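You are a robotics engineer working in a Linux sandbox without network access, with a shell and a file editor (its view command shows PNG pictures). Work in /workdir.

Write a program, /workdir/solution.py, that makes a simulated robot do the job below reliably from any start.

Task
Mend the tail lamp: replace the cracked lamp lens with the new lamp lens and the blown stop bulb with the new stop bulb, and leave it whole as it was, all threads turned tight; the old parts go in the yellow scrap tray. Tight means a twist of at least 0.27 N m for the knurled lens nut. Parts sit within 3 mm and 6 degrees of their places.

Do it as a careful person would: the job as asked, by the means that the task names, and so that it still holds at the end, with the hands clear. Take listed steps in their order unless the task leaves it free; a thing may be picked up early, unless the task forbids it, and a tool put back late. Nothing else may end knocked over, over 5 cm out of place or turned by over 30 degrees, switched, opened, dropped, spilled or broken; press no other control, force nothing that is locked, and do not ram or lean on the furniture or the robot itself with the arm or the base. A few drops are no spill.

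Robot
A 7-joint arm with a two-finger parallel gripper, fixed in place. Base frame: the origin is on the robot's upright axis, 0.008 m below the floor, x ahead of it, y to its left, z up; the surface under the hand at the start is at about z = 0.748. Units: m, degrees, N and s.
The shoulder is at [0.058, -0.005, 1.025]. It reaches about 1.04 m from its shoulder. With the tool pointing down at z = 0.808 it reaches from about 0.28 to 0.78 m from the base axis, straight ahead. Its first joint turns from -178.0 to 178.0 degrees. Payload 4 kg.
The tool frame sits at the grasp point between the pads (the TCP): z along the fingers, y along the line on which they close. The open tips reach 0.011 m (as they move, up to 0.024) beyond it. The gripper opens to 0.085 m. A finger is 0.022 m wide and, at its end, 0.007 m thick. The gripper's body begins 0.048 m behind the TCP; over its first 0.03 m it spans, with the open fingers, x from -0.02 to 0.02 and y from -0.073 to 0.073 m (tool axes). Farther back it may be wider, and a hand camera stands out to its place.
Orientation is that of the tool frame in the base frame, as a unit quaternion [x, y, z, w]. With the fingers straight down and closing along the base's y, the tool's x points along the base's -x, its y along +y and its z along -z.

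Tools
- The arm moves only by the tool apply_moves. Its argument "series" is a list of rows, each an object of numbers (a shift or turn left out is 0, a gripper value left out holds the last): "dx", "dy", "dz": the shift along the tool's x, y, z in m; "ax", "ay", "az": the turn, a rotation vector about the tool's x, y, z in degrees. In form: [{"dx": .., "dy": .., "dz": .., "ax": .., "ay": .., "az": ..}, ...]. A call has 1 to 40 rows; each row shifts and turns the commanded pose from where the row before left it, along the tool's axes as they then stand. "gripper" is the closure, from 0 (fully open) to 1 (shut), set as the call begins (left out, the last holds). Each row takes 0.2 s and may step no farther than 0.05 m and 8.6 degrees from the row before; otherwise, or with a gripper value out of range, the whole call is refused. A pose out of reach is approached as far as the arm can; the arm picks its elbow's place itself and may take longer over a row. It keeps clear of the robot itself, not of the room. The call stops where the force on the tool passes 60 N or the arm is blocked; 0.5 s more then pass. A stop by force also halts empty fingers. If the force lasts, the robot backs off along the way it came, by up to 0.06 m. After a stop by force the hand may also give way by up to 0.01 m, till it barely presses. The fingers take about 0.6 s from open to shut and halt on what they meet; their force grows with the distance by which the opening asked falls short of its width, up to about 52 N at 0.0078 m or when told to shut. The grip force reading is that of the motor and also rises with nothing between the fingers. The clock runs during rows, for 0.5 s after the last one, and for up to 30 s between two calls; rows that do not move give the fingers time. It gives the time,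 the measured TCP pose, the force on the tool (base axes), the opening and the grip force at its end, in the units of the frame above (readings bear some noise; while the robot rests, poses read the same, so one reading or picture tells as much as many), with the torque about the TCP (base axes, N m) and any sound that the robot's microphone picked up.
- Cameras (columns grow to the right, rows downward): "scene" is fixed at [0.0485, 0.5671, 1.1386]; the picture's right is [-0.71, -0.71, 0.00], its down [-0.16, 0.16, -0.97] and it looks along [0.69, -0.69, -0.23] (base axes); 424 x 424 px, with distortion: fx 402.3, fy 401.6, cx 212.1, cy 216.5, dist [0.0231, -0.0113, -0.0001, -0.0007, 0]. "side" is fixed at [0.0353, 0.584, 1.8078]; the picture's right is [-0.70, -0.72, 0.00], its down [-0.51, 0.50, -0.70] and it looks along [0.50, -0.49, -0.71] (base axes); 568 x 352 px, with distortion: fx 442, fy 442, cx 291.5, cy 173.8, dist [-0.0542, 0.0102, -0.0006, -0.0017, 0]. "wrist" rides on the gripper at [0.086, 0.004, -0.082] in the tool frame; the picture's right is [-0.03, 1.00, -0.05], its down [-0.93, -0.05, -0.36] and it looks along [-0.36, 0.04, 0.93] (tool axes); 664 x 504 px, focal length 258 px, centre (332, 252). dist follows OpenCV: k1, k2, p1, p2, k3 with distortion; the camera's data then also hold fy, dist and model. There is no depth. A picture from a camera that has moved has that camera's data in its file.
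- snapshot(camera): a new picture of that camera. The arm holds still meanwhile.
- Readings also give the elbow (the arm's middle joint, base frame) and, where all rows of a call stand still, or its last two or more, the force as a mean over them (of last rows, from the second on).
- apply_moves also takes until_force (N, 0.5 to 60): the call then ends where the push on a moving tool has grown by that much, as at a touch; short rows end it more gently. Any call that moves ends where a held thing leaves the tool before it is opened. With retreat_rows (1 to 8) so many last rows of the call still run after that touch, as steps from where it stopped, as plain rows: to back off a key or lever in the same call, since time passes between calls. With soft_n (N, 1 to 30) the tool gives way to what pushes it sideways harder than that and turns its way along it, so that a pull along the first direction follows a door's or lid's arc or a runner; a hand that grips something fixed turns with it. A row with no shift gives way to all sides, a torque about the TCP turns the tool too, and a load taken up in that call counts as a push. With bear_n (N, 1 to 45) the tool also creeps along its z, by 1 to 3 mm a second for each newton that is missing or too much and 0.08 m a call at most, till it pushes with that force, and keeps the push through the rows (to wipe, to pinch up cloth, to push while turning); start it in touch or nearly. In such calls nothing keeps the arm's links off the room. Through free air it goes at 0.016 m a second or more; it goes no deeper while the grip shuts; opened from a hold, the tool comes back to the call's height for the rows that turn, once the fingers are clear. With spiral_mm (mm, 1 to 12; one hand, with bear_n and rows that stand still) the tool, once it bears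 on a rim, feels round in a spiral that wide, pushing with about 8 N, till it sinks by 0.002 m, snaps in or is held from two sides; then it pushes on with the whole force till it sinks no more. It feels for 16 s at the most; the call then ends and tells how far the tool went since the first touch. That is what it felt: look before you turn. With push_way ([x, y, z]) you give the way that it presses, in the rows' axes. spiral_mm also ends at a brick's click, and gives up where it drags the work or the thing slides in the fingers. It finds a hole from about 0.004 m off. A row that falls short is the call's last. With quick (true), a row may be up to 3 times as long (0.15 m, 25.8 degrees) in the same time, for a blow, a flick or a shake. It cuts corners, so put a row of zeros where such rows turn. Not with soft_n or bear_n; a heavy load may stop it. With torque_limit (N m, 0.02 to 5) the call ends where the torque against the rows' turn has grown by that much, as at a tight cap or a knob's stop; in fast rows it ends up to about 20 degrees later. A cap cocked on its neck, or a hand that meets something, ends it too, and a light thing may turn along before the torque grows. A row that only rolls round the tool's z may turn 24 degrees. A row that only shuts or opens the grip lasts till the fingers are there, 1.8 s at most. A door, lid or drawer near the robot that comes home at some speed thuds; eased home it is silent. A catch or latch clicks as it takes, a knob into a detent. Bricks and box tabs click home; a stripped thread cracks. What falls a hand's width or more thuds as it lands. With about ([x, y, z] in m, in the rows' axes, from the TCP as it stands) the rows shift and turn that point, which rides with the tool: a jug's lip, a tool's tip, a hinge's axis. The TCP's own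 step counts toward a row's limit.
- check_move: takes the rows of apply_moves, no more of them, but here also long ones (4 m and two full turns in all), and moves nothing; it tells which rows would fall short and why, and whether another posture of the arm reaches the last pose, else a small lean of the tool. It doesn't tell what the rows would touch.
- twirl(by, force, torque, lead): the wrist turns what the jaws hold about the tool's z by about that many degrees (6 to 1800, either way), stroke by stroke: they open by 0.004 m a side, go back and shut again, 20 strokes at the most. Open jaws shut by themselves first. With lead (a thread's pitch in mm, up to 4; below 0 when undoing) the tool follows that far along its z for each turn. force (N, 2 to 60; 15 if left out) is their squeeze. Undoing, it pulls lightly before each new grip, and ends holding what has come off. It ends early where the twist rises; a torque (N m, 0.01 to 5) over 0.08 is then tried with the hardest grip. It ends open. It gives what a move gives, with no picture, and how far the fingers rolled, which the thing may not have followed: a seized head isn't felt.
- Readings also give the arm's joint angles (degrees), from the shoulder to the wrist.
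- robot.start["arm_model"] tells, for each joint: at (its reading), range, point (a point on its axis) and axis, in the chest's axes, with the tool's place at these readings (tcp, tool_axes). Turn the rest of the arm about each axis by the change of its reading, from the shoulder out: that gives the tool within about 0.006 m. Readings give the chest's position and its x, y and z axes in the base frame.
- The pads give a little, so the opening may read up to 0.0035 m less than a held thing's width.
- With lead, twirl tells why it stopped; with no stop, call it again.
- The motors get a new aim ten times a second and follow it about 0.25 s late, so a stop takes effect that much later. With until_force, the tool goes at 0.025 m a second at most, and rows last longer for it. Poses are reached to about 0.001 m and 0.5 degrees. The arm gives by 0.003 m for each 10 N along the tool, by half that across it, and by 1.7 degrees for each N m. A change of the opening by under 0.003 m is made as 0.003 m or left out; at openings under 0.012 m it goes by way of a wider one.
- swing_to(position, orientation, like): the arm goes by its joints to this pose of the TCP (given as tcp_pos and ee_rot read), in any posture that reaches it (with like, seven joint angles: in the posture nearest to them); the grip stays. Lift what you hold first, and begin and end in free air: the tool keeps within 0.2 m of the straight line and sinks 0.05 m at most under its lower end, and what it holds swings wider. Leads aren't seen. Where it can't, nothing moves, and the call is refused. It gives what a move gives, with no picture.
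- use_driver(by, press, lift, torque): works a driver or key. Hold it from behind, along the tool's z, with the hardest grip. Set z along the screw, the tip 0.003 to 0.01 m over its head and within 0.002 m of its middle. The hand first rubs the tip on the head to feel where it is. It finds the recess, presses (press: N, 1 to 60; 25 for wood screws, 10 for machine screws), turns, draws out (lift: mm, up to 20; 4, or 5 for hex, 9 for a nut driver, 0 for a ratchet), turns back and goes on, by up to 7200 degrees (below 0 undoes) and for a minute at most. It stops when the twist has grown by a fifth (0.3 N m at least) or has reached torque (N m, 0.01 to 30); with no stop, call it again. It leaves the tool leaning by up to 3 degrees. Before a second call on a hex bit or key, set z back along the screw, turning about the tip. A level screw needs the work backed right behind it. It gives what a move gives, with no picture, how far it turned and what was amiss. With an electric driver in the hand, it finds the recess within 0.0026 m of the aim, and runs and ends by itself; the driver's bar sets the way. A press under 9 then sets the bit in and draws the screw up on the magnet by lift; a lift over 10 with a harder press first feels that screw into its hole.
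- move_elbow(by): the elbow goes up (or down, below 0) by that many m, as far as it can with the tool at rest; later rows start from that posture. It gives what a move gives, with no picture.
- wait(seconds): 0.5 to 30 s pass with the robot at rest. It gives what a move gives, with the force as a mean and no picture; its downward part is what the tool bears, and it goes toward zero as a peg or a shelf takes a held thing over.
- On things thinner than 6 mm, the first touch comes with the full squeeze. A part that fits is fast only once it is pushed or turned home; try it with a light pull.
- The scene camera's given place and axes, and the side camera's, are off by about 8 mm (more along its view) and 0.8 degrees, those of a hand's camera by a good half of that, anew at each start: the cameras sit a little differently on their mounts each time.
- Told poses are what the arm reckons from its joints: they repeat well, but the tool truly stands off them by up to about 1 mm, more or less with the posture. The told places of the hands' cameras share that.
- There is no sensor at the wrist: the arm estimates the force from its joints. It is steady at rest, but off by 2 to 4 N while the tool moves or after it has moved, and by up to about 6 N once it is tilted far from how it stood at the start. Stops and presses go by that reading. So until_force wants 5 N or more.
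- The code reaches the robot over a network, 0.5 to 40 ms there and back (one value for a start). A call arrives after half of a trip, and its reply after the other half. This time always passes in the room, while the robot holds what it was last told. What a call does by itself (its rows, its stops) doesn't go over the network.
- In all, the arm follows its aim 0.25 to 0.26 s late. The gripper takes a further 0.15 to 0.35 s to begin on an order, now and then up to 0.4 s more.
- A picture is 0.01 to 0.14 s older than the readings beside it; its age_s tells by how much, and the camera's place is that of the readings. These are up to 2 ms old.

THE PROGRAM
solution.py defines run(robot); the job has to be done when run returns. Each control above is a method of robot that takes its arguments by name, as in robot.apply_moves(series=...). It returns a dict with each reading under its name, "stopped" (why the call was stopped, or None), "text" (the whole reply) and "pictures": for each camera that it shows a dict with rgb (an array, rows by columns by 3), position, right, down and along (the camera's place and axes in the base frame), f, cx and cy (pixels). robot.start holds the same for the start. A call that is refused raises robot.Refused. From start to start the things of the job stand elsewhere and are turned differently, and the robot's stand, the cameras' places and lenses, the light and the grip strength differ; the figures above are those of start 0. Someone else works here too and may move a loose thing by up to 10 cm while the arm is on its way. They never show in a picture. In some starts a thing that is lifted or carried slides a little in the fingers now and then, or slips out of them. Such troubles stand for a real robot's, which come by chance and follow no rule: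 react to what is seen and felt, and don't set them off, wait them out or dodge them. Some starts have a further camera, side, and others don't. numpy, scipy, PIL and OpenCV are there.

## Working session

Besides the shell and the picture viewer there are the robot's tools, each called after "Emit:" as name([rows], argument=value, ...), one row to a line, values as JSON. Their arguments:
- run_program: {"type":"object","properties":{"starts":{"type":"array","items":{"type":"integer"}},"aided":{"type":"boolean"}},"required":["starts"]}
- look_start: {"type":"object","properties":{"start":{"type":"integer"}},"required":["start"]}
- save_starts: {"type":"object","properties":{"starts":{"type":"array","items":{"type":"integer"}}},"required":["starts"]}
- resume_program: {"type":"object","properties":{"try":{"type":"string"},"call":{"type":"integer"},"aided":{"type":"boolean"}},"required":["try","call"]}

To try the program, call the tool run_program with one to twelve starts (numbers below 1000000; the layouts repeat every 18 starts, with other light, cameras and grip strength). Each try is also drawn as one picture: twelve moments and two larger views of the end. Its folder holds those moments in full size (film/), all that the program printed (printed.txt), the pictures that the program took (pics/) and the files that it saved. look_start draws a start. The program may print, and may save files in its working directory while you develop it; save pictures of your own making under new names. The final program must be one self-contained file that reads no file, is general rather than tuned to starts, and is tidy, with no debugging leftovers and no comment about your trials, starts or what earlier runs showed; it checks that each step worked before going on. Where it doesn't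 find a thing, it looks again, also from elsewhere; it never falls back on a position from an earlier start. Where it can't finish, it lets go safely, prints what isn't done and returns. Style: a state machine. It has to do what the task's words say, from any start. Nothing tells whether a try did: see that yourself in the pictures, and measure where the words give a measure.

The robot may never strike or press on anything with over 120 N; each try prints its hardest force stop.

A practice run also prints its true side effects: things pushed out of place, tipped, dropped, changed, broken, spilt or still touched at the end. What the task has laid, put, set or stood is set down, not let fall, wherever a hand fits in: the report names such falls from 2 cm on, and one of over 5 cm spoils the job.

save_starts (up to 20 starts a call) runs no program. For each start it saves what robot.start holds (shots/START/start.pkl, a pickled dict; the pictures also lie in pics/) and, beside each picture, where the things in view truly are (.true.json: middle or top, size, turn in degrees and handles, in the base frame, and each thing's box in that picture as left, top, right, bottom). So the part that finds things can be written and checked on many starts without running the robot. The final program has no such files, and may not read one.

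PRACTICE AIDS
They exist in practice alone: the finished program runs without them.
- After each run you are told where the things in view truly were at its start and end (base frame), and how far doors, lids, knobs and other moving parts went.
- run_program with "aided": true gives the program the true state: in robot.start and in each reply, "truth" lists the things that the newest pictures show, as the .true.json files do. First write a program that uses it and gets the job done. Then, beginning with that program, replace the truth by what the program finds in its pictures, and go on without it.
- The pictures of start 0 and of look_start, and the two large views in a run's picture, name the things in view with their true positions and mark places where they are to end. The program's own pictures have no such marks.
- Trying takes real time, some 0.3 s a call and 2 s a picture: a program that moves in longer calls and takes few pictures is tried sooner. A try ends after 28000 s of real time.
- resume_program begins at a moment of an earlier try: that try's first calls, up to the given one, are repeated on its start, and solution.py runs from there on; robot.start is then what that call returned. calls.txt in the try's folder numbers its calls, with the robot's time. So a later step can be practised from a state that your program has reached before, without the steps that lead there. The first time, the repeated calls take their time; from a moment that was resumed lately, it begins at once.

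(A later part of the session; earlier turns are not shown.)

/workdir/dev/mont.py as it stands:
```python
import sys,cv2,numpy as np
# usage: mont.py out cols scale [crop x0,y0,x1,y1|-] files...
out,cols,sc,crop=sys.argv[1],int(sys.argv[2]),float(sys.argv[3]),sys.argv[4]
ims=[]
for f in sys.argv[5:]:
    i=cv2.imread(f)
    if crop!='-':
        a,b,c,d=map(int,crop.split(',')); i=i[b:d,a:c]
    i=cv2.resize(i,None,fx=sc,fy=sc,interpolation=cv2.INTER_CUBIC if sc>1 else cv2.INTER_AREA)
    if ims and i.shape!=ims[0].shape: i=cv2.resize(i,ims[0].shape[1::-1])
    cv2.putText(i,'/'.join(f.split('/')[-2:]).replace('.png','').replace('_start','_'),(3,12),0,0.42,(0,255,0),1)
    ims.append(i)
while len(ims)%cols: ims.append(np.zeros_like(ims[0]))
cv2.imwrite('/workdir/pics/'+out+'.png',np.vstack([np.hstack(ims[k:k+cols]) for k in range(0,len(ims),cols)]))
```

Emit:
run_program(starts=[14,15,16,17,18,23], aided=true)

```text
start 14: the program ran to its end; ended at 47 s after 30 calls; force stops 0; side effects: none; picture: runs/016_start14/film.png
truly, at the start (base frame, m): new lamp lens middle [0.46, 0.601, 0.76], turned 120.0 degrees; new stop bulb middle [0.442, 0.426, 0.744], turned -133.0 degrees; knurled lens nut middle [0.582, 0.426, 0.828], turned -38.0 degrees; cracked lamp lens middle [0.582, 0.426, 0.793], turned -38.0 degrees; yellow scrap tray top [0.789, 0.276, 0.738], turned -28.0 degrees
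truly, at the end (base frame, m): new lamp lens middle [0.46, 0.601, 0.76], turned 120.0 degrees; new stop bulb middle [0.442, 0.426, 0.744], turned -133.0 degrees; knurled lens nut middle [0.582, 0.426, 0.828], turned -38.0 degrees; cracked lamp lens middle [0.582, 0.426, 0.793], turned -38.0 degrees; yellow scrap tray top [0.789, 0.276, 0.738], turned -28.0 degrees; yellow scrap tray middle [0.789, 0.276, 0.749], turned -28.0 degrees

start 15: the program ran to its end; ended at 49 s after 30 calls; force stops 0; side effects: none; picture: runs/016_start15/film.png
truly, at the start (base frame, m): new lamp lens middle [0.728, 0.375, 0.758], turned 139.0 degrees; new stop bulb middle [0.693, 0.233, 0.743], turned 58.0 degrees; knurled lens nut middle [0.666, 0.02, 0.827], turned -80.0 degrees; cracked lamp lens middle [0.666, 0.02, 0.791], turned -80.0 degrees; yellow scrap tray top [0.75, -0.214, 0.737], turned -81.0 degrees; bulb holder block middle [0.561, 0.18, 0.739], turned -108.0 degrees
truly, at the end (base frame, m): new lamp lens middle [0.728, 0.375, 0.758], turned 139.0 degrees; new stop bulb middle [0.693, 0.233, 0.743], turned 58.0 degrees; knurled lens nut middle [0.666, 0.02, 0.827], turned -80.0 degrees; cracked lamp lens middle [0.666, 0.02, 0.791], turned -80.0 degrees; yellow scrap tray top [0.75, -0.214, 0.737], turned -81.0 degrees; yellow scrap tray middle [0.75, -0.214, 0.748], turned -81.0 degrees

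start 16: the program ran to its end; ended at 0 s after 1 calls; force stops 0; side effects: none; picture: runs/016_start16/film.png
truly, at the start (base frame, m): new lamp lens middle [0.007, 0.795, 0.774], turned 63.0 degrees; new stop bulb middle [0.21, 0.676, 0.759], turned 20.0 degrees; knurled lens nut middle [0.317, 0.597, 0.84], turned -30.0 degrees; cracked lamp lens middle [0.317, 0.597, 0.806], turned -30.0 degrees; yellow scrap tray top [0.557, 0.477, 0.752], turned -34.0 degrees; bulb holder block middle [0.087, 0.623, 0.755], turned -152.0 degrees
truly, at the end (base frame, m): new lamp lens middle [0.007, 0.795, 0.774], turned 63.0 degrees; new stop bulb middle [0.21, 0.676, 0.759], turned 20.0 degrees; knurled lens nut middle [0.317, 0.597, 0.84], turned -30.0 degrees; cracked lamp lens middle [0.317, 0.597, 0.806], turned -30.0 degrees; yellow scrap tray top [0.557, 0.477, 0.752], turned -34.0 degrees; bulb holder block middle [0.087, 0.623, 0.755], turned -152.0 degrees
refused it found no way there; nothing moved

start 17: the program ran to its end; ended at 48 s after 30 calls; force stops 0; side effects: none; picture: runs/016_start17/film.png
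truly, at the start (base frame, m): new lamp lens middle [0.66, 0.406, 0.758], turned -59.0 degrees; new stop bulb middle [0.528, 0.351, 0.743], turned -36.0 degrees; knurled lens nut middle [0.652, 0.271, 0.826], turned -59.0 degrees; cracked lamp lens middle [0.652, 0.271, 0.791], turned -59.0 degrees; yellow scrap tray top [0.797, 0.062, 0.736], turned -75.0 degrees; bulb holder block middle [0.441, 0.432, 0.738], turned -52.0 degrees
truly, at the end (base frame, m): new lamp lens middle [0.66, 0.406, 0.758], turned -59.0 degrees; new stop bulb middle [0.528, 0.351, 0.743], turned -36.0 degrees; knurled lens nut middle [0.652, 0.271, 0.826], turned -59.0 degrees; cracked lamp lens middle [0.652, 0.271, 0.791], turned -59.0 degrees; yellow scrap tray top [0.797, 0.062, 0.736], turned -75.0 degrees; yellow scrap tray middle [0.797, 0.062, 0.748], turned -75.0 degrees

start 18: the program ran to its end; ended at 49 s after 30 calls; force stops 0; side effects: none; picture: runs/016_start18/film.png
truly, at the start (base frame, m): new lamp lens middle [0.73, 0.198, 0.773], turned 142.0 degrees; new stop bulb middle [0.536, 0.0, 0.759], turned -139.0 degrees; knurled lens nut middle [0.713, -0.003, 0.84], turned -76.0 degrees; cracked lamp lens middle [0.713, -0.003, 0.806], turned -76.0 degrees; yellow scrap tray top [0.796, -0.263, 0.753], turned -80.0 degrees
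truly, at the end (base frame, m): new lamp lens middle [0.73, 0.198, 0.773], turned 142.0 degrees; new stop bulb middle [0.536, 0.0, 0.759], turned -139.0 degrees; knurled lens nut middle [0.713, -0.003, 0.84], turned -76.0 degrees; cracked lamp lens middle [0.713, -0.003, 0.806], turned -76.0 degrees; yellow scrap tray top [0.796, -0.263, 0.753], turned -80.0 degrees; yellow scrap tray middle [0.796, -0.263, 0.764], turned -80.0 degrees

start 23: the program ran to its end; ended at 50 s after 30 calls; force stops 0; side effects: none; picture: runs/016_start23/film.png
truly, at the start (base frame, m): new lamp lens middle [0.418, 0.59, 0.767], turned 162.0 degrees; new stop bulb middle [0.587, 0.482, 0.752], turned -10.0 degrees; knurled lens nut middle [0.622, 0.306, 0.835], turned -52.0 degrees; cracked lamp lens middle [0.622, 0.306, 0.8], turned -52.0 degrees; yellow scrap tray top [0.796, 0.099, 0.745], turned -38.0 degrees
truly, at the end (base frame, m): new lamp lens middle [0.418, 0.59, 0.767], turned 162.0 degrees; new stop bulb middle [0.587, 0.482, 0.752], turned -10.0 degrees; knurled lens nut middle [0.622, 0.306, 0.835], turned -52.0 degrees; cracked lamp lens middle [0.622, 0.306, 0.8], turned -52.0 degrees; yellow scrap tray top [0.796, 0.099, 0.745], turned -38.0 degrees; yellow scrap tray middle [0.796, 0.099, 0.757], turned -38.0 degrees
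```

```bash
cd /workdir && mkdir -p data && for d in runs/014_* runs/015_* runs/016_*; do n=${d##*start}; ln -sfn ../$d data/$n; done; ls data; python dev/mont.py m1 5 0.55 - $(for n in $(ls data | sort -n); do echo data/$n/x_o0.png; done); python dev/mont.py m2 5 0.9 130,20,530,340 $(for n in $(ls data | sort -n); do echo data/$n/x_c4.png; done)
```

```text
0
1
10
11
12
13
14
15
16
17
18
2
21
23
4
5
6
7
8
9[ WARN:0@0.107] global loadsave.cpp:275 findDecoder imread_('data/16/x_o0.png'): can't open/read file: check file path/integrity
Traceback (most recent call last):
  File "/workdir/dev/mont.py", line 9, in <module>
    i=cv2.resize(i,None,fx=sc,fy=sc,interpolation=cv2.INTER_CUBIC if sc>1 else cv2.INTER_AREA)
cv2.error: OpenCV(4.12.0) /io/opencv/modules/imgproc/src/resize.cpp:4208: error: (-215:Assertion failed) !ssize.empty() in function 'resize'

[ WARN:0@0.104] global loadsave.cpp:275 findDecoder imread_('data/16/x_c4.png'): can't open/read file: check file path/integrity
Traceback (most recent call last):
  File "/workdir/dev/mont.py", line 8, in <module>
    a,b,c,d=map(int,crop.split(',')); i=i[b:d,a:c]
                                        ~^^^^^^^^^
TypeError: 'NoneType' object is not subscriptable
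```

View /workdir/pics/m1.png

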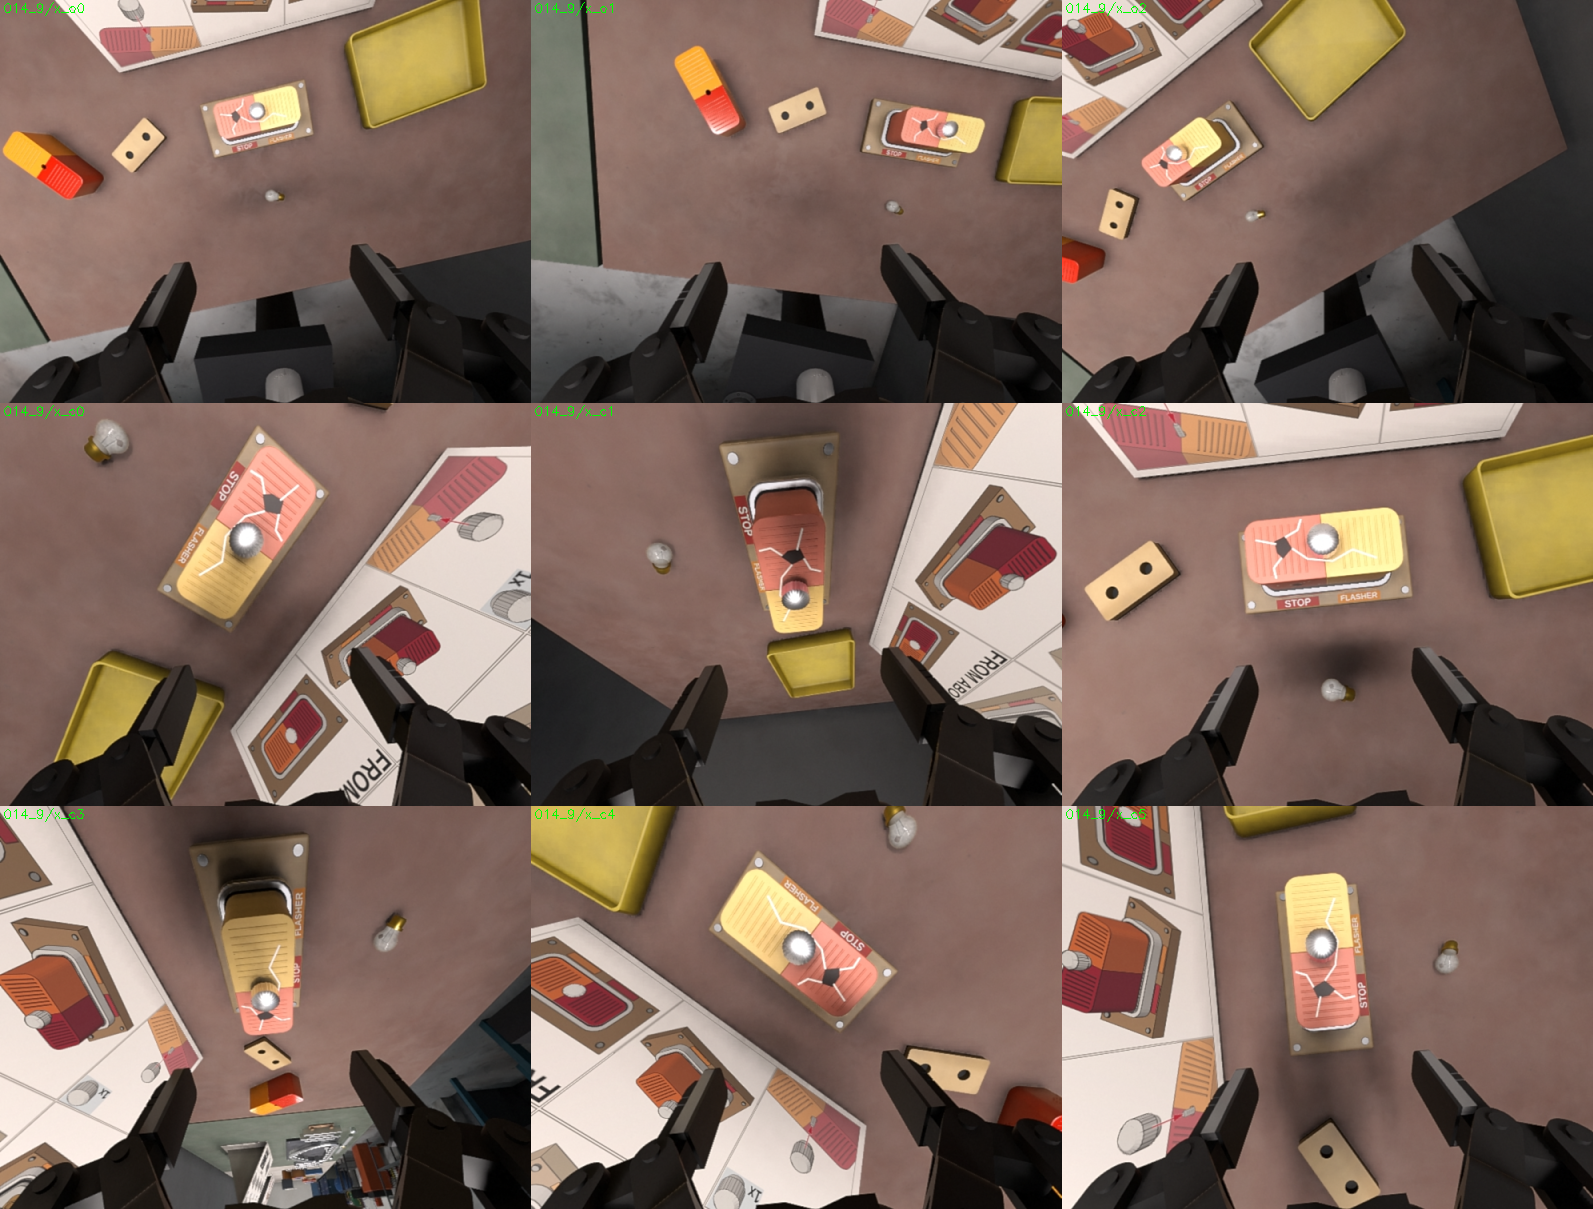

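View /workdir/pics/m2.png

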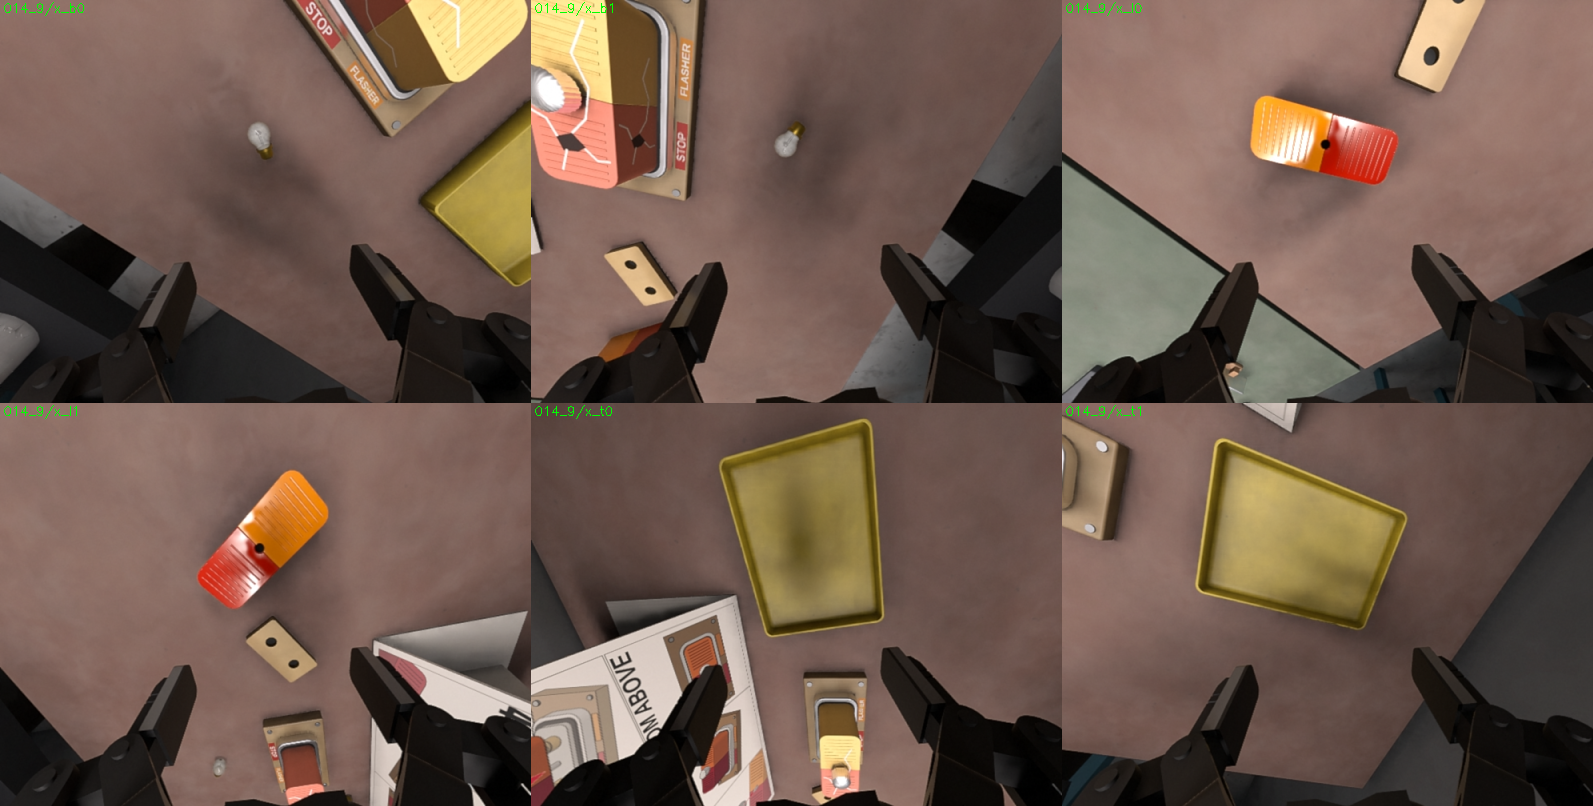

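```bash
cd /workdir && rm data/16; python dev/mont.py m1 5 0.55 - $(for n in $(ls data | sort -n); do echo data/$n/x_o0.png; done); python dev/mont.py m2 5 0.9 130,20,530,340 $(for n in $(ls data | sort -n); do echo data/$n/x_c4.png; done)
python - <<'E'
import pickle,numpy as np
np.set_printoptions(precision=3,suppress=True,linewidth=200)
for n in range(38):
    s=pickle.load(open(f'shots/{n}/start.pkl','rb'))
    print(n,np.array(s['tcp_pos']),np.array(s['ee_rot']),np.array(s['joint angles']).round().astype(int),np.array(s['elbow']),np.array(s['pictures']['scene']['position']))
E
```

```text
0 [0.45  0.139 1.06 ] [0. 1. 0. 0.] [-18  23 -56  86  19  82 142] [ 0.209 -0.058  1.414] [0.049 0.567 1.139]
1 [0.443 0.174 1.05 ] [0. 1. 0. 0.] [ -9  22 -49  86  17  79 139] [ 0.213 -0.032  1.416] [0.025 0.528 1.152]
2 [0.135 0.35  1.093] [ 0.001  1.    -0.001  0.   ] [ 77   6   0  91   0  83 102] [0.076 0.045 1.443] [-0.32   0.324  1.104]
3 [0.428 0.266 1.012] [-0.001  1.     0.     0.   ] [ 21  23 -21  85   8  73 137] [0.215 0.054 1.412] [0.214 0.64  1.115]
4 [0.421 0.184 1.095] [ 0.001  1.    -0.001  0.   ] [ -1  16 -38  82  10  85 143] [ 0.174 -0.008  1.43 ] [0.332 0.619 1.243]
5 [0.156 0.432 1.053] [0. 1. 0. 0.] [ 74  19  -5  82   2  79 101] [0.103 0.128 1.423] [-0.239  0.54   1.223]
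6 [0.204 0.316 1.111] [-0.001  1.     0.     0.   ] [ 65   5   0  90   0  86 115] [0.079 0.028 1.444] [-0.252  0.369  1.12 ]
7 [ 0.315 -0.336  1.079] [-0.001  1.     0.     0.   ] [ -50   15    4   83   -1   82 -126] [ 0.126 -0.088  1.431] [0.169 0.37  1.059]
8 [0.26  0.354 1.047] [0. 1. 0. 0.] [ 58  14  -3  90   1  76 119] [0.119 0.084 1.433] [-0.275  0.419  1.085]
9 [ 0.458 -0.057  1.066] [0. 1. 0. 0.] [-140  -42  -81   87  -42   98 -126] [0.271 0.193 1.334] [0.035 0.734 1.091]
10 [ 0.429 -0.072  1.116] [0. 1. 0. 0.] [  49   29   98   86  -29   97 -134] [0.21  0.151 1.388] [0.225 0.828 1.168]
11 [0.156 0.391 1.013] [-0.001  1.     0.001  0.   ] [ 76  15   0  96   0  70 104] [0.091 0.103 1.432] [-0.267  0.573  1.075]
12 [ 0.403 -0.256  1.089] [0.    1.    0.    0.001] [ -22   16   21   80   -6   84 -138] [ 0.167 -0.049  1.429] [0.068 0.428 1.104]
13 [-0.015 -0.459  1.037] [0. 1. 0. 0.] [-99  22   0  80   0  78 -81] [ 0.029 -0.155  1.415] [0.457 0.295 1.214]
14 [0.062 0.433 1.097] [0.    1.    0.001 0.   ] [92 16  3 78 -1 86 91] [0.062 0.119 1.429] [-0.355  0.625  1.129]
15 [0.446 0.257 1.08 ] [0.001 1.    0.    0.   ] [ 23  22 -17  74   6  85 141] [0.206 0.055 1.415] [0.435 0.865 1.225]
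16 [0.026 0.375 1.091] [0. 1. 0. 0.] [94  9 -1 88  0 83 85] [0.061 0.065 1.44 ] [-0.544  0.741  1.223]
17 [0.392 0.241 1.109] [0. 1. 0. 0.] [ 29  14  -9  80   2  87 142] [0.148 0.042 1.434] [0.097 0.754 1.25 ]
18 [ 0.368 -0.275  1.026] [0. 1. 0. 0.] [ -34   16   10   92   -3   73 -135] [ 0.151 -0.068  1.43 ] [0.05  0.543 1.211]
19 [ 0.38  -0.259  1.132] [0.    1.    0.    0.001] [ -21   14   25   76   -6   92 -135] [ 0.152 -0.042  1.433] [-0.05   0.876  1.399]
20 [0.267 0.408 1.026] [0. 1. 0. 0.] [ 61  22  -3  83   1  75 116] [0.139 0.133 1.416] [-0.593  0.347  1.283]
21 [ 0.46  -0.011  1.074] [0.001 1.    0.    0.001] [125 -43  80  89  42  97 138] [ 0.231 -0.222  1.339] [0.509 0.67  1.091]
22 [0.459 0.033 1.063] [-0.001  1.     0.     0.001] [-44  42 -95  87  42  95 132] [ 0.252 -0.202  1.34 ] [-0.141  0.704  1.359]
23 [0.429 0.166 1.115] [0.    1.    0.    0.001] [ -1  15 -34  79   9  88 148] [ 0.167 -0.009  1.432] [-0.23   0.259  1.301]
24 [ 0.456 -0.055  1.057] [-0.001  1.     0.     0.001] [119 -45  79  92  44  96 142] [ 0.213 -0.251  1.326] [-0.052  0.497  1.224]
25 [ 0.211 -0.408  1.078] [0. 1. 0. 0.] [ -69   17    2   80    0   83 -110] [ 0.1   -0.117  1.427] [0.093 0.393 1.057]
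26 [0.452 0.082 1.118] [0. 1. 0. 0.] [-32  24 -68  78  22  92 147] [ 0.193 -0.095  1.413] [-0.594  0.248  1.324]
27 [ 0.521 -0.155  1.039] [-0.001  1.     0.     0.   ] [   6   28   41   77  -18   82 -146] [0.26  0.015 1.395] [-0.176  0.962  1.302]
28 [0.451 0.091 1.052] [0.001 1.    0.    0.   ] [-31  25 -65  89  22  81 144] [ 0.202 -0.095  1.409] [0.057 0.762 1.207]
29 [0.424 0.177 1.047] [ 0.001  1.     0.    -0.001] [ -1  17 -36  90  10  77 144] [ 0.181 -0.008  1.428] [-0.193  0.664  1.127]
30 [0.466 0.149 1.044] [0.001 1.    0.    0.   ] [-13  25 -50  85  19  79 142] [ 0.226 -0.046  1.409] [0.    0.824 1.236]
31 [ 0.447 -0.308  1.091] [ 0.     1.     0.    -0.001] [ -24   26   25   66  -11   90 -133] [ 0.228 -0.082  1.402] [0.439 0.243 1.159]
32 [0.282 0.363 1.066] [0. 1. 0. 0.] [ 57  16  -2  84   0  80 121] [0.128 0.094 1.429] [-0.4    0.833  1.398]
33 [0.401 0.224 1.104] [0.001 1.    0.    0.   ] [ 18  14 -20  80   5  86 142] [0.158 0.027 1.433] [0.274 0.825 1.175]
34 [0.206 0.411 1.089] [0.    1.    0.001 0.001] [ 70  17  -1  78   0  85 109] [0.108 0.113 1.427] [-0.889  0.593  1.274]
35 [ 0.453 -0.078  1.067] [0. 1. 0. 0.] [   6   13   23   89   -5   80 -163] [0.155 0.005 1.435] [-0.467  0.416  1.4  ]
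36 [ 0.467 -0.28   1.052] [-0.003  1.    -0.002  0.001] [ -22   26   20   73   -9   83 -138] [ 0.23  -0.075  1.402] [-0.237  0.739  1.299]
37 [0.458 0.048 1.032] [-0.001  1.     0.     0.   ] [-37  25 -64  92  23  78 150] [ 0.195 -0.112  1.407] [-0.074  0.916  1.148]
```

View /workdir/pics/m1.png

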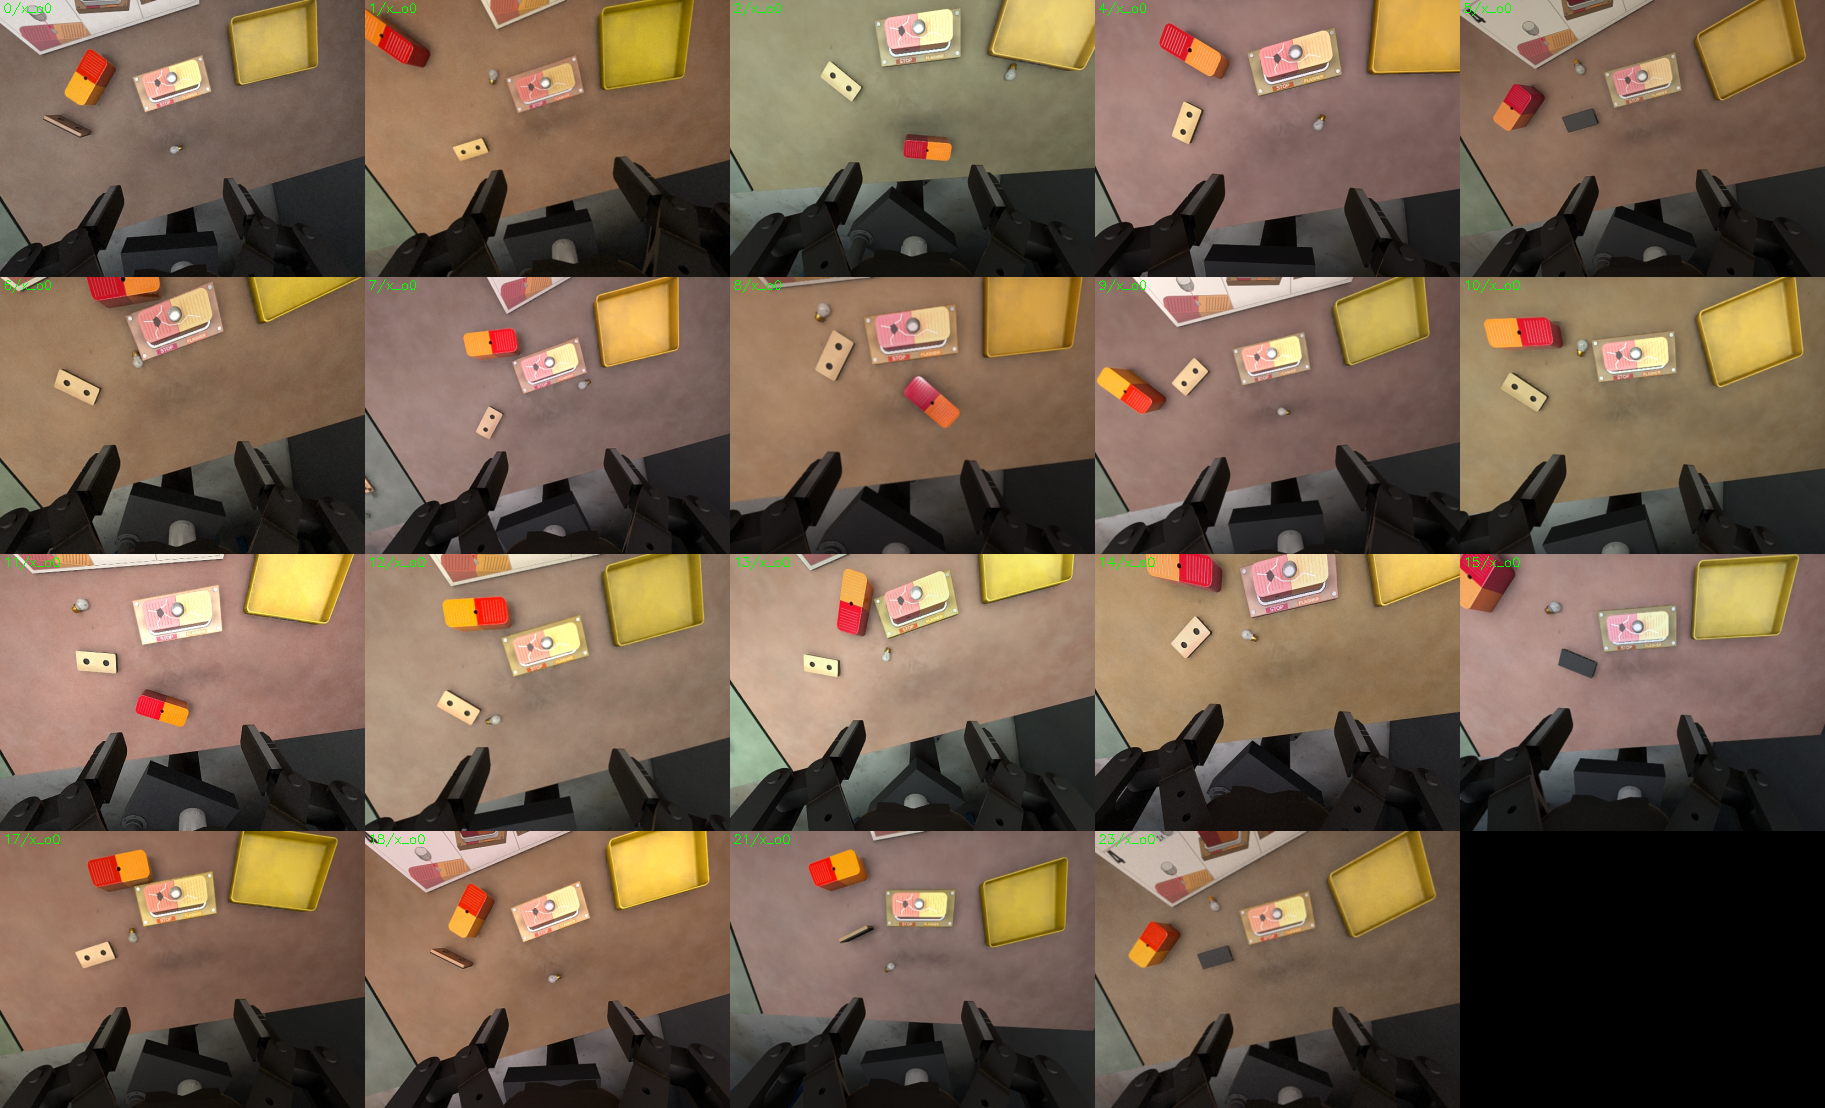

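View /workdir/pics/m2.png

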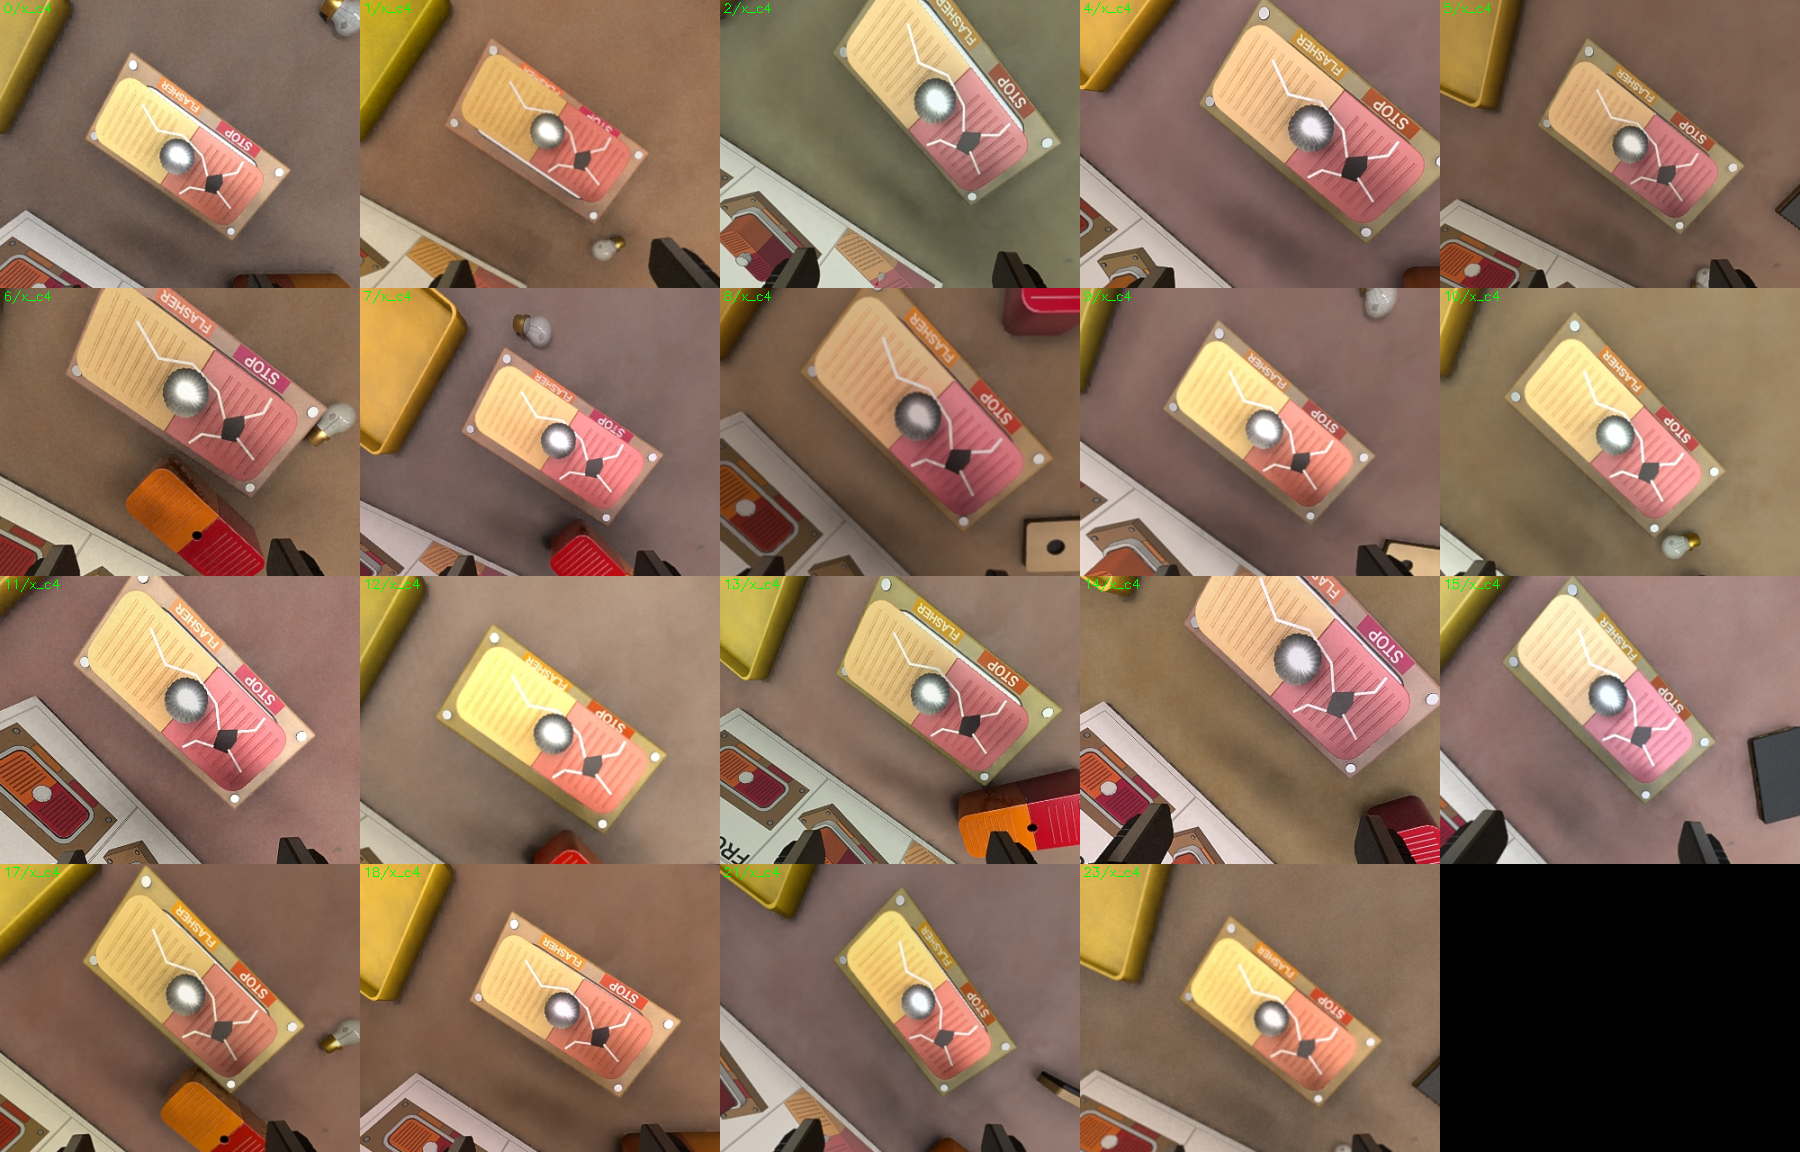

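```bash
cd /workdir && python - <<'E'
import pickle,numpy as np
from scipy.spatial.transform import Rotation as Ro
np.set_printoptions(precision=3,suppress=True,linewidth=200)
rows=[]
for n in range(38):
    s=pickle.load(open(f'shots/{n}/start.pkl','rb')); w=s['pictures']['wrist']
    R=Ro.from_quat(s['ee_rot']).as_matrix(); p=(np.array(w['position'])-s['tcp_pos'])@R; a=np.array(w['along'])@R; r=np.array(w['right'])@R
    rows.append([*p,np.degrees(np.arctan2(-a[0],a[2])),np.degrees(np.arcsin(a[1])),np.degrees(np.arcsin(r[0])),w['f'],*w['rgb'].shape[:2],w['cx'],w['cy'],'dist' in w])
rows=np.array(rows); print(rows.min(0)); print(rows.max(0)); print(rows.mean(0))
print({k:v for k,v in w.items() if k!='rgb'})
import glob
for d in sorted(glob.glob('data/*'),key=lambda s:int(s[5:])):
    T=pickle.load(open(d+'/x_t1.pkl','rb'))['truth']
    tb=T['new lamp lens']['foot_top_z'][0]
    print(d,tb,T['cracked lamp lens']['size'],np.array(T['cracked lamp lens']['foot_top_z'])-tb,T['knurled lens nut']['size'],np.array(T['knurled lens nut']['foot_top_z'])-tb,T['new stop bulb']['size'],T['yellow scrap tray']['size'],T['bulb holder block']['size'] if 'bulb holder block' in T else None)
print(T)
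E
```

```text
[  0.076  -0.004  -0.085  20.336  -3.68   -5.929 244.3   504.    664.    332.    252.      0.   ]
[  0.086   0.007  -0.077  30.425   3.968   7.019 308.    504.    664.    332.    252.      0.   ]
[  0.08    0.002  -0.081  24.712  -0.404  -0.467 276.384 504.    664.    332.    252.      0.   ]
{'position': array([0.374, 0.044, 1.117]), 'right': array([ 0.044,  0.999, -0.01 ]), 'down': array([ 0.873, -0.033,  0.486]), 'along': array([ 0.485, -0.03 , -0.874]), 'f': 273.1, 'cx': 332.0, 'cy': 252.0, 'age_s': 0.03}
data/0 0.748 [0.125, 0.051, 0.05] [0.033 0.083] [0.024, 0.024, 0.018] [0.083 0.101] [0.024, 0.024, 0.038] [0.207, 0.155, 0.031] [0.095, 0.047, 0.012]
data/1 0.747 [0.122, 0.05, 0.049] [0.031 0.08 ] [0.023, 0.023, 0.018] [0.08  0.099] [0.023, 0.023, 0.037] [0.196, 0.169, 0.032] [0.093, 0.046, 0.012]
data/2 0.743 [0.122, 0.05, 0.049] [0.032 0.081] [0.023, 0.023, 0.018] [0.081 0.099] [0.023, 0.023, 0.037] [0.209, 0.168, 0.032] [0.093, 0.046, 0.012]
data/4 0.749 [0.127, 0.052, 0.051] [0.033 0.084] [0.024, 0.024, 0.019] [0.084 0.103] [0.024, 0.024, 0.039] [0.2, 0.172, 0.028] [0.096, 0.048, 0.013]
data/5 0.741 [0.128, 0.052, 0.051] [0.033 0.084] [0.024, 0.024, 0.019] [0.084 0.103] [0.024, 0.024, 0.039] [0.216, 0.173, 0.032] [0.097, 0.048, 0.013]
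data/6 0.736 [0.129, 0.053, 0.052] [0.033 0.085] [0.025, 0.025, 0.019] [0.085 0.104] [0.024, 0.024, 0.04] [0.216, 0.156, 0.031] [0.098, 0.049, 0.013]
data/7 0.736 [0.13, 0.053, 0.052] [0.034 0.086] [0.025, 0.025, 0.019] [0.086 0.105] [0.025, 0.025, 0.04] [0.197, 0.171, 0.032] [0.098, 0.049, 0.013]
data/8 0.737 [0.132, 0.054, 0.053] [0.034 0.087] [0.025, 0.025, 0.019] [0.087 0.106] [0.025, 0.025, 0.04] [0.189, 0.167, 0.03] [0.1, 0.05, 0.013]
data/9 0.735 [0.127, 0.052, 0.051] [0.033 0.084] [0.024, 0.024, 0.019] [0.084 0.103] [0.024, 0.024, 0.039] [0.211, 0.156, 0.029] [0.096, 0.048, 0.013]
data/10 0.744 [0.124, 0.051, 0.05] [0.032 0.082] [0.023, 0.023, 0.018] [0.082 0.1  ] [0.023, 0.023, 0.038] [0.207, 0.172, 0.031] [0.094, 0.047, 0.012]
data/11 0.73 [0.128, 0.052, 0.051] [0.033 0.084] [0.024, 0.024, 0.019] [0.084 0.103] [0.024, 0.024, 0.039] [0.188, 0.173, 0.03] [0.097, 0.049, 0.013]
data/12 0.746 [0.126, 0.052, 0.051] [0.033 0.083] [0.024, 0.024, 0.019] [0.083 0.102] [0.024, 0.024, 0.039] [0.201, 0.169, 0.031] [0.096, 0.048, 0.012]
data/13 0.748 [0.126, 0.052, 0.051] [0.032 0.083] [0.024, 0.024, 0.019] [0.083 0.102] [0.024, 0.024, 0.039] [0.187, 0.154, 0.029] [0.096, 0.048, 0.012]
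data/14 0.734 [0.129, 0.053, 0.052] [0.033 0.085] [0.024, 0.024, 0.019] [0.085 0.104] [0.024, 0.024, 0.039] [0.186, 0.155, 0.031] [0.098, 0.049, 0.013]
data/15 0.732 [0.128, 0.053, 0.052] [0.034 0.085] [0.024, 0.024, 0.019] [0.085 0.104] [0.024, 0.024, 0.039] [0.216, 0.161, 0.031] [0.097, 0.049, 0.013]
data/17 0.732 [0.128, 0.053, 0.052] [0.033 0.085] [0.024, 0.024, 0.019] [0.085 0.104] [0.024, 0.024, 0.039] [0.217, 0.153, 0.032] [0.097, 0.049, 0.013]
data/18 0.748 [0.125, 0.051, 0.05] [0.033 0.083] [0.024, 0.024, 0.018] [0.083 0.101] [0.024, 0.024, 0.038] [0.207, 0.155, 0.031] [0.095, 0.047, 0.012]
data/21 0.73 [0.124, 0.051, 0.05] [0.032 0.082] [0.023, 0.023, 0.018] [0.082 0.1  ] [0.023, 0.023, 0.038] [0.186, 0.167, 0.032] [0.094, 0.047, 0.012]
data/23 0.741 [0.128, 0.052, 0.051] [0.033 0.084] [0.024, 0.024, 0.019] [0.084 0.103] [0.024, 0.024, 0.039] [0.216, 0.173, 0.032] [0.097, 0.048, 0.013]
{'new lamp lens': {'name': 'new lamp lens', 'centre': [0.418, 0.59, 0.767], 'size': [0.128, 0.052, 0.051], 'yaw': 162.0, 'tilt': 0, 'foot_top_z': [0.741, 0.792]}, 'new stop bulb': {'name': 'new stop bulb', 'centre': [0.587, 0.482, 0.752], 'size': [0.024, 0.024, 0.039], 'yaw': -10.0, 'tilt': 81, 'foot_top_z': [0.734, 0.769]}, 'knurled lens nut': {'name': 'knurled lens nut', 'centre': [0.622, 0.306, 0.835], 'size': [0.024, 0.024, 0.019], 'yaw': -52.0, 'tilt': 0, 'foot_top_z': [0.825, 0.844]}, 'cracked lamp lens': {'name': 'cracked lamp lens', 'centre': [0.622, 0.306, 0.8], 'size': [0.128, 0.052, 0.051], 'yaw': -52.0, 'tilt': 0, 'foot_top_z': [0.774, 0.825]}, 'yellow scrap tray': {'name': 'yellow scrap tray', 'centre': [0.796, 0.099, 0.757], 'size': [0.216, 0.173, 0.032], 'yaw': -38.0, 'tilt': 0, 'foot_top_z': [0.741, 0.773]}, 'bulb holder block': {'name': 'bulb holder block', 'centre':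 [0.449, 0.431, 0.747], 'size': [0.097, 0.048, 0.013], 'yaw': 130.0, 'tilt': 180, 'foot_top_z': [0.741, 0.754]}, 'leaflet': {'name': 'leaflet', 'centre': [0.758, 0.524, 0.876], 'size': [0.427, 0.196, 0.27], 'yaw': -41.0, 'tilt': 0, 'foot_top_z': [0.741, 1.011]}, 'medium grille slat': {'name': 'medium grille slat', 'centre': [0.019, 0.814, 0.76], 'size': [0.005, 0.142, 0.023], 'yaw': -52.0, 'tilt': 0, 'foot_top_z': [0.749, 0.771]}}
```

```bash
cd /workdir && ls runs/00[3-9]_start0/x_*.png runs/01[0-3]_start0/x_*.png | tr '\n' ' ' | sed 's/runs\///g; s/_start0//g'; python dev/mont.py m1 4 0.7 - runs/00[5-9]_start0/x_*.png
```

```text
003/x_bulb0.png 003/x_bulb1.png 003/x_lamp0.png 003/x_lamp1.png 003/x_leaf0.png 003/x_leaf1.png 004/x_a0.png 004/x_a1.png 004/x_a2.png 004/x_a3.png 004/x_a3s.png 004/x_g0.png 004/x_g10.png 004/x_g20.png 004/x_g30.png 004/x_g40.png 004/x_g60.png 004/x_t0.png 004/x_t1.png 004/x_t2.png 005/x_b0.png 005/x_b1.png 005/x_b2.png 005/x_b3.png 005/x_b3s.png 005/x_c0.png 005/x_c1.png 005/x_c2.png 005/x_c3.png 005/x_c4.png 005/x_park.png 006/x_d0.png 006/x_d1.png 006/x_d2.png 006/x_d3.png 006/x_d4.png 006/x_d5.png 007/x_e0.png 007/x_e1.png 007/x_e2.png 007/x_e3.png 007/x_e4.png 007/x_e5.png 007/x_e6.png 007/x_e7.png 007/x_e7s.png 008/x_f0.png 008/x_f1.png 008/x_f2.png 008/x_f3.png 008/x_f4.png 008/x_f5.png 008/x_f6.png 008/x_f7.png 009/x_g0.png 009/x_g1.png 009/x_g2.png 009/x_g3.png 009/x_g4.png 009/x_g5.png 009/x_g6.png 009/x_g7.png 010/x_h0.png 010/x_h1.png 010/x_h2.png 010/x_h3.png 011/x_h0.png 011/x_h2.png 011/x_h3.png 012/x_n.png 013/x_n.png 
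```

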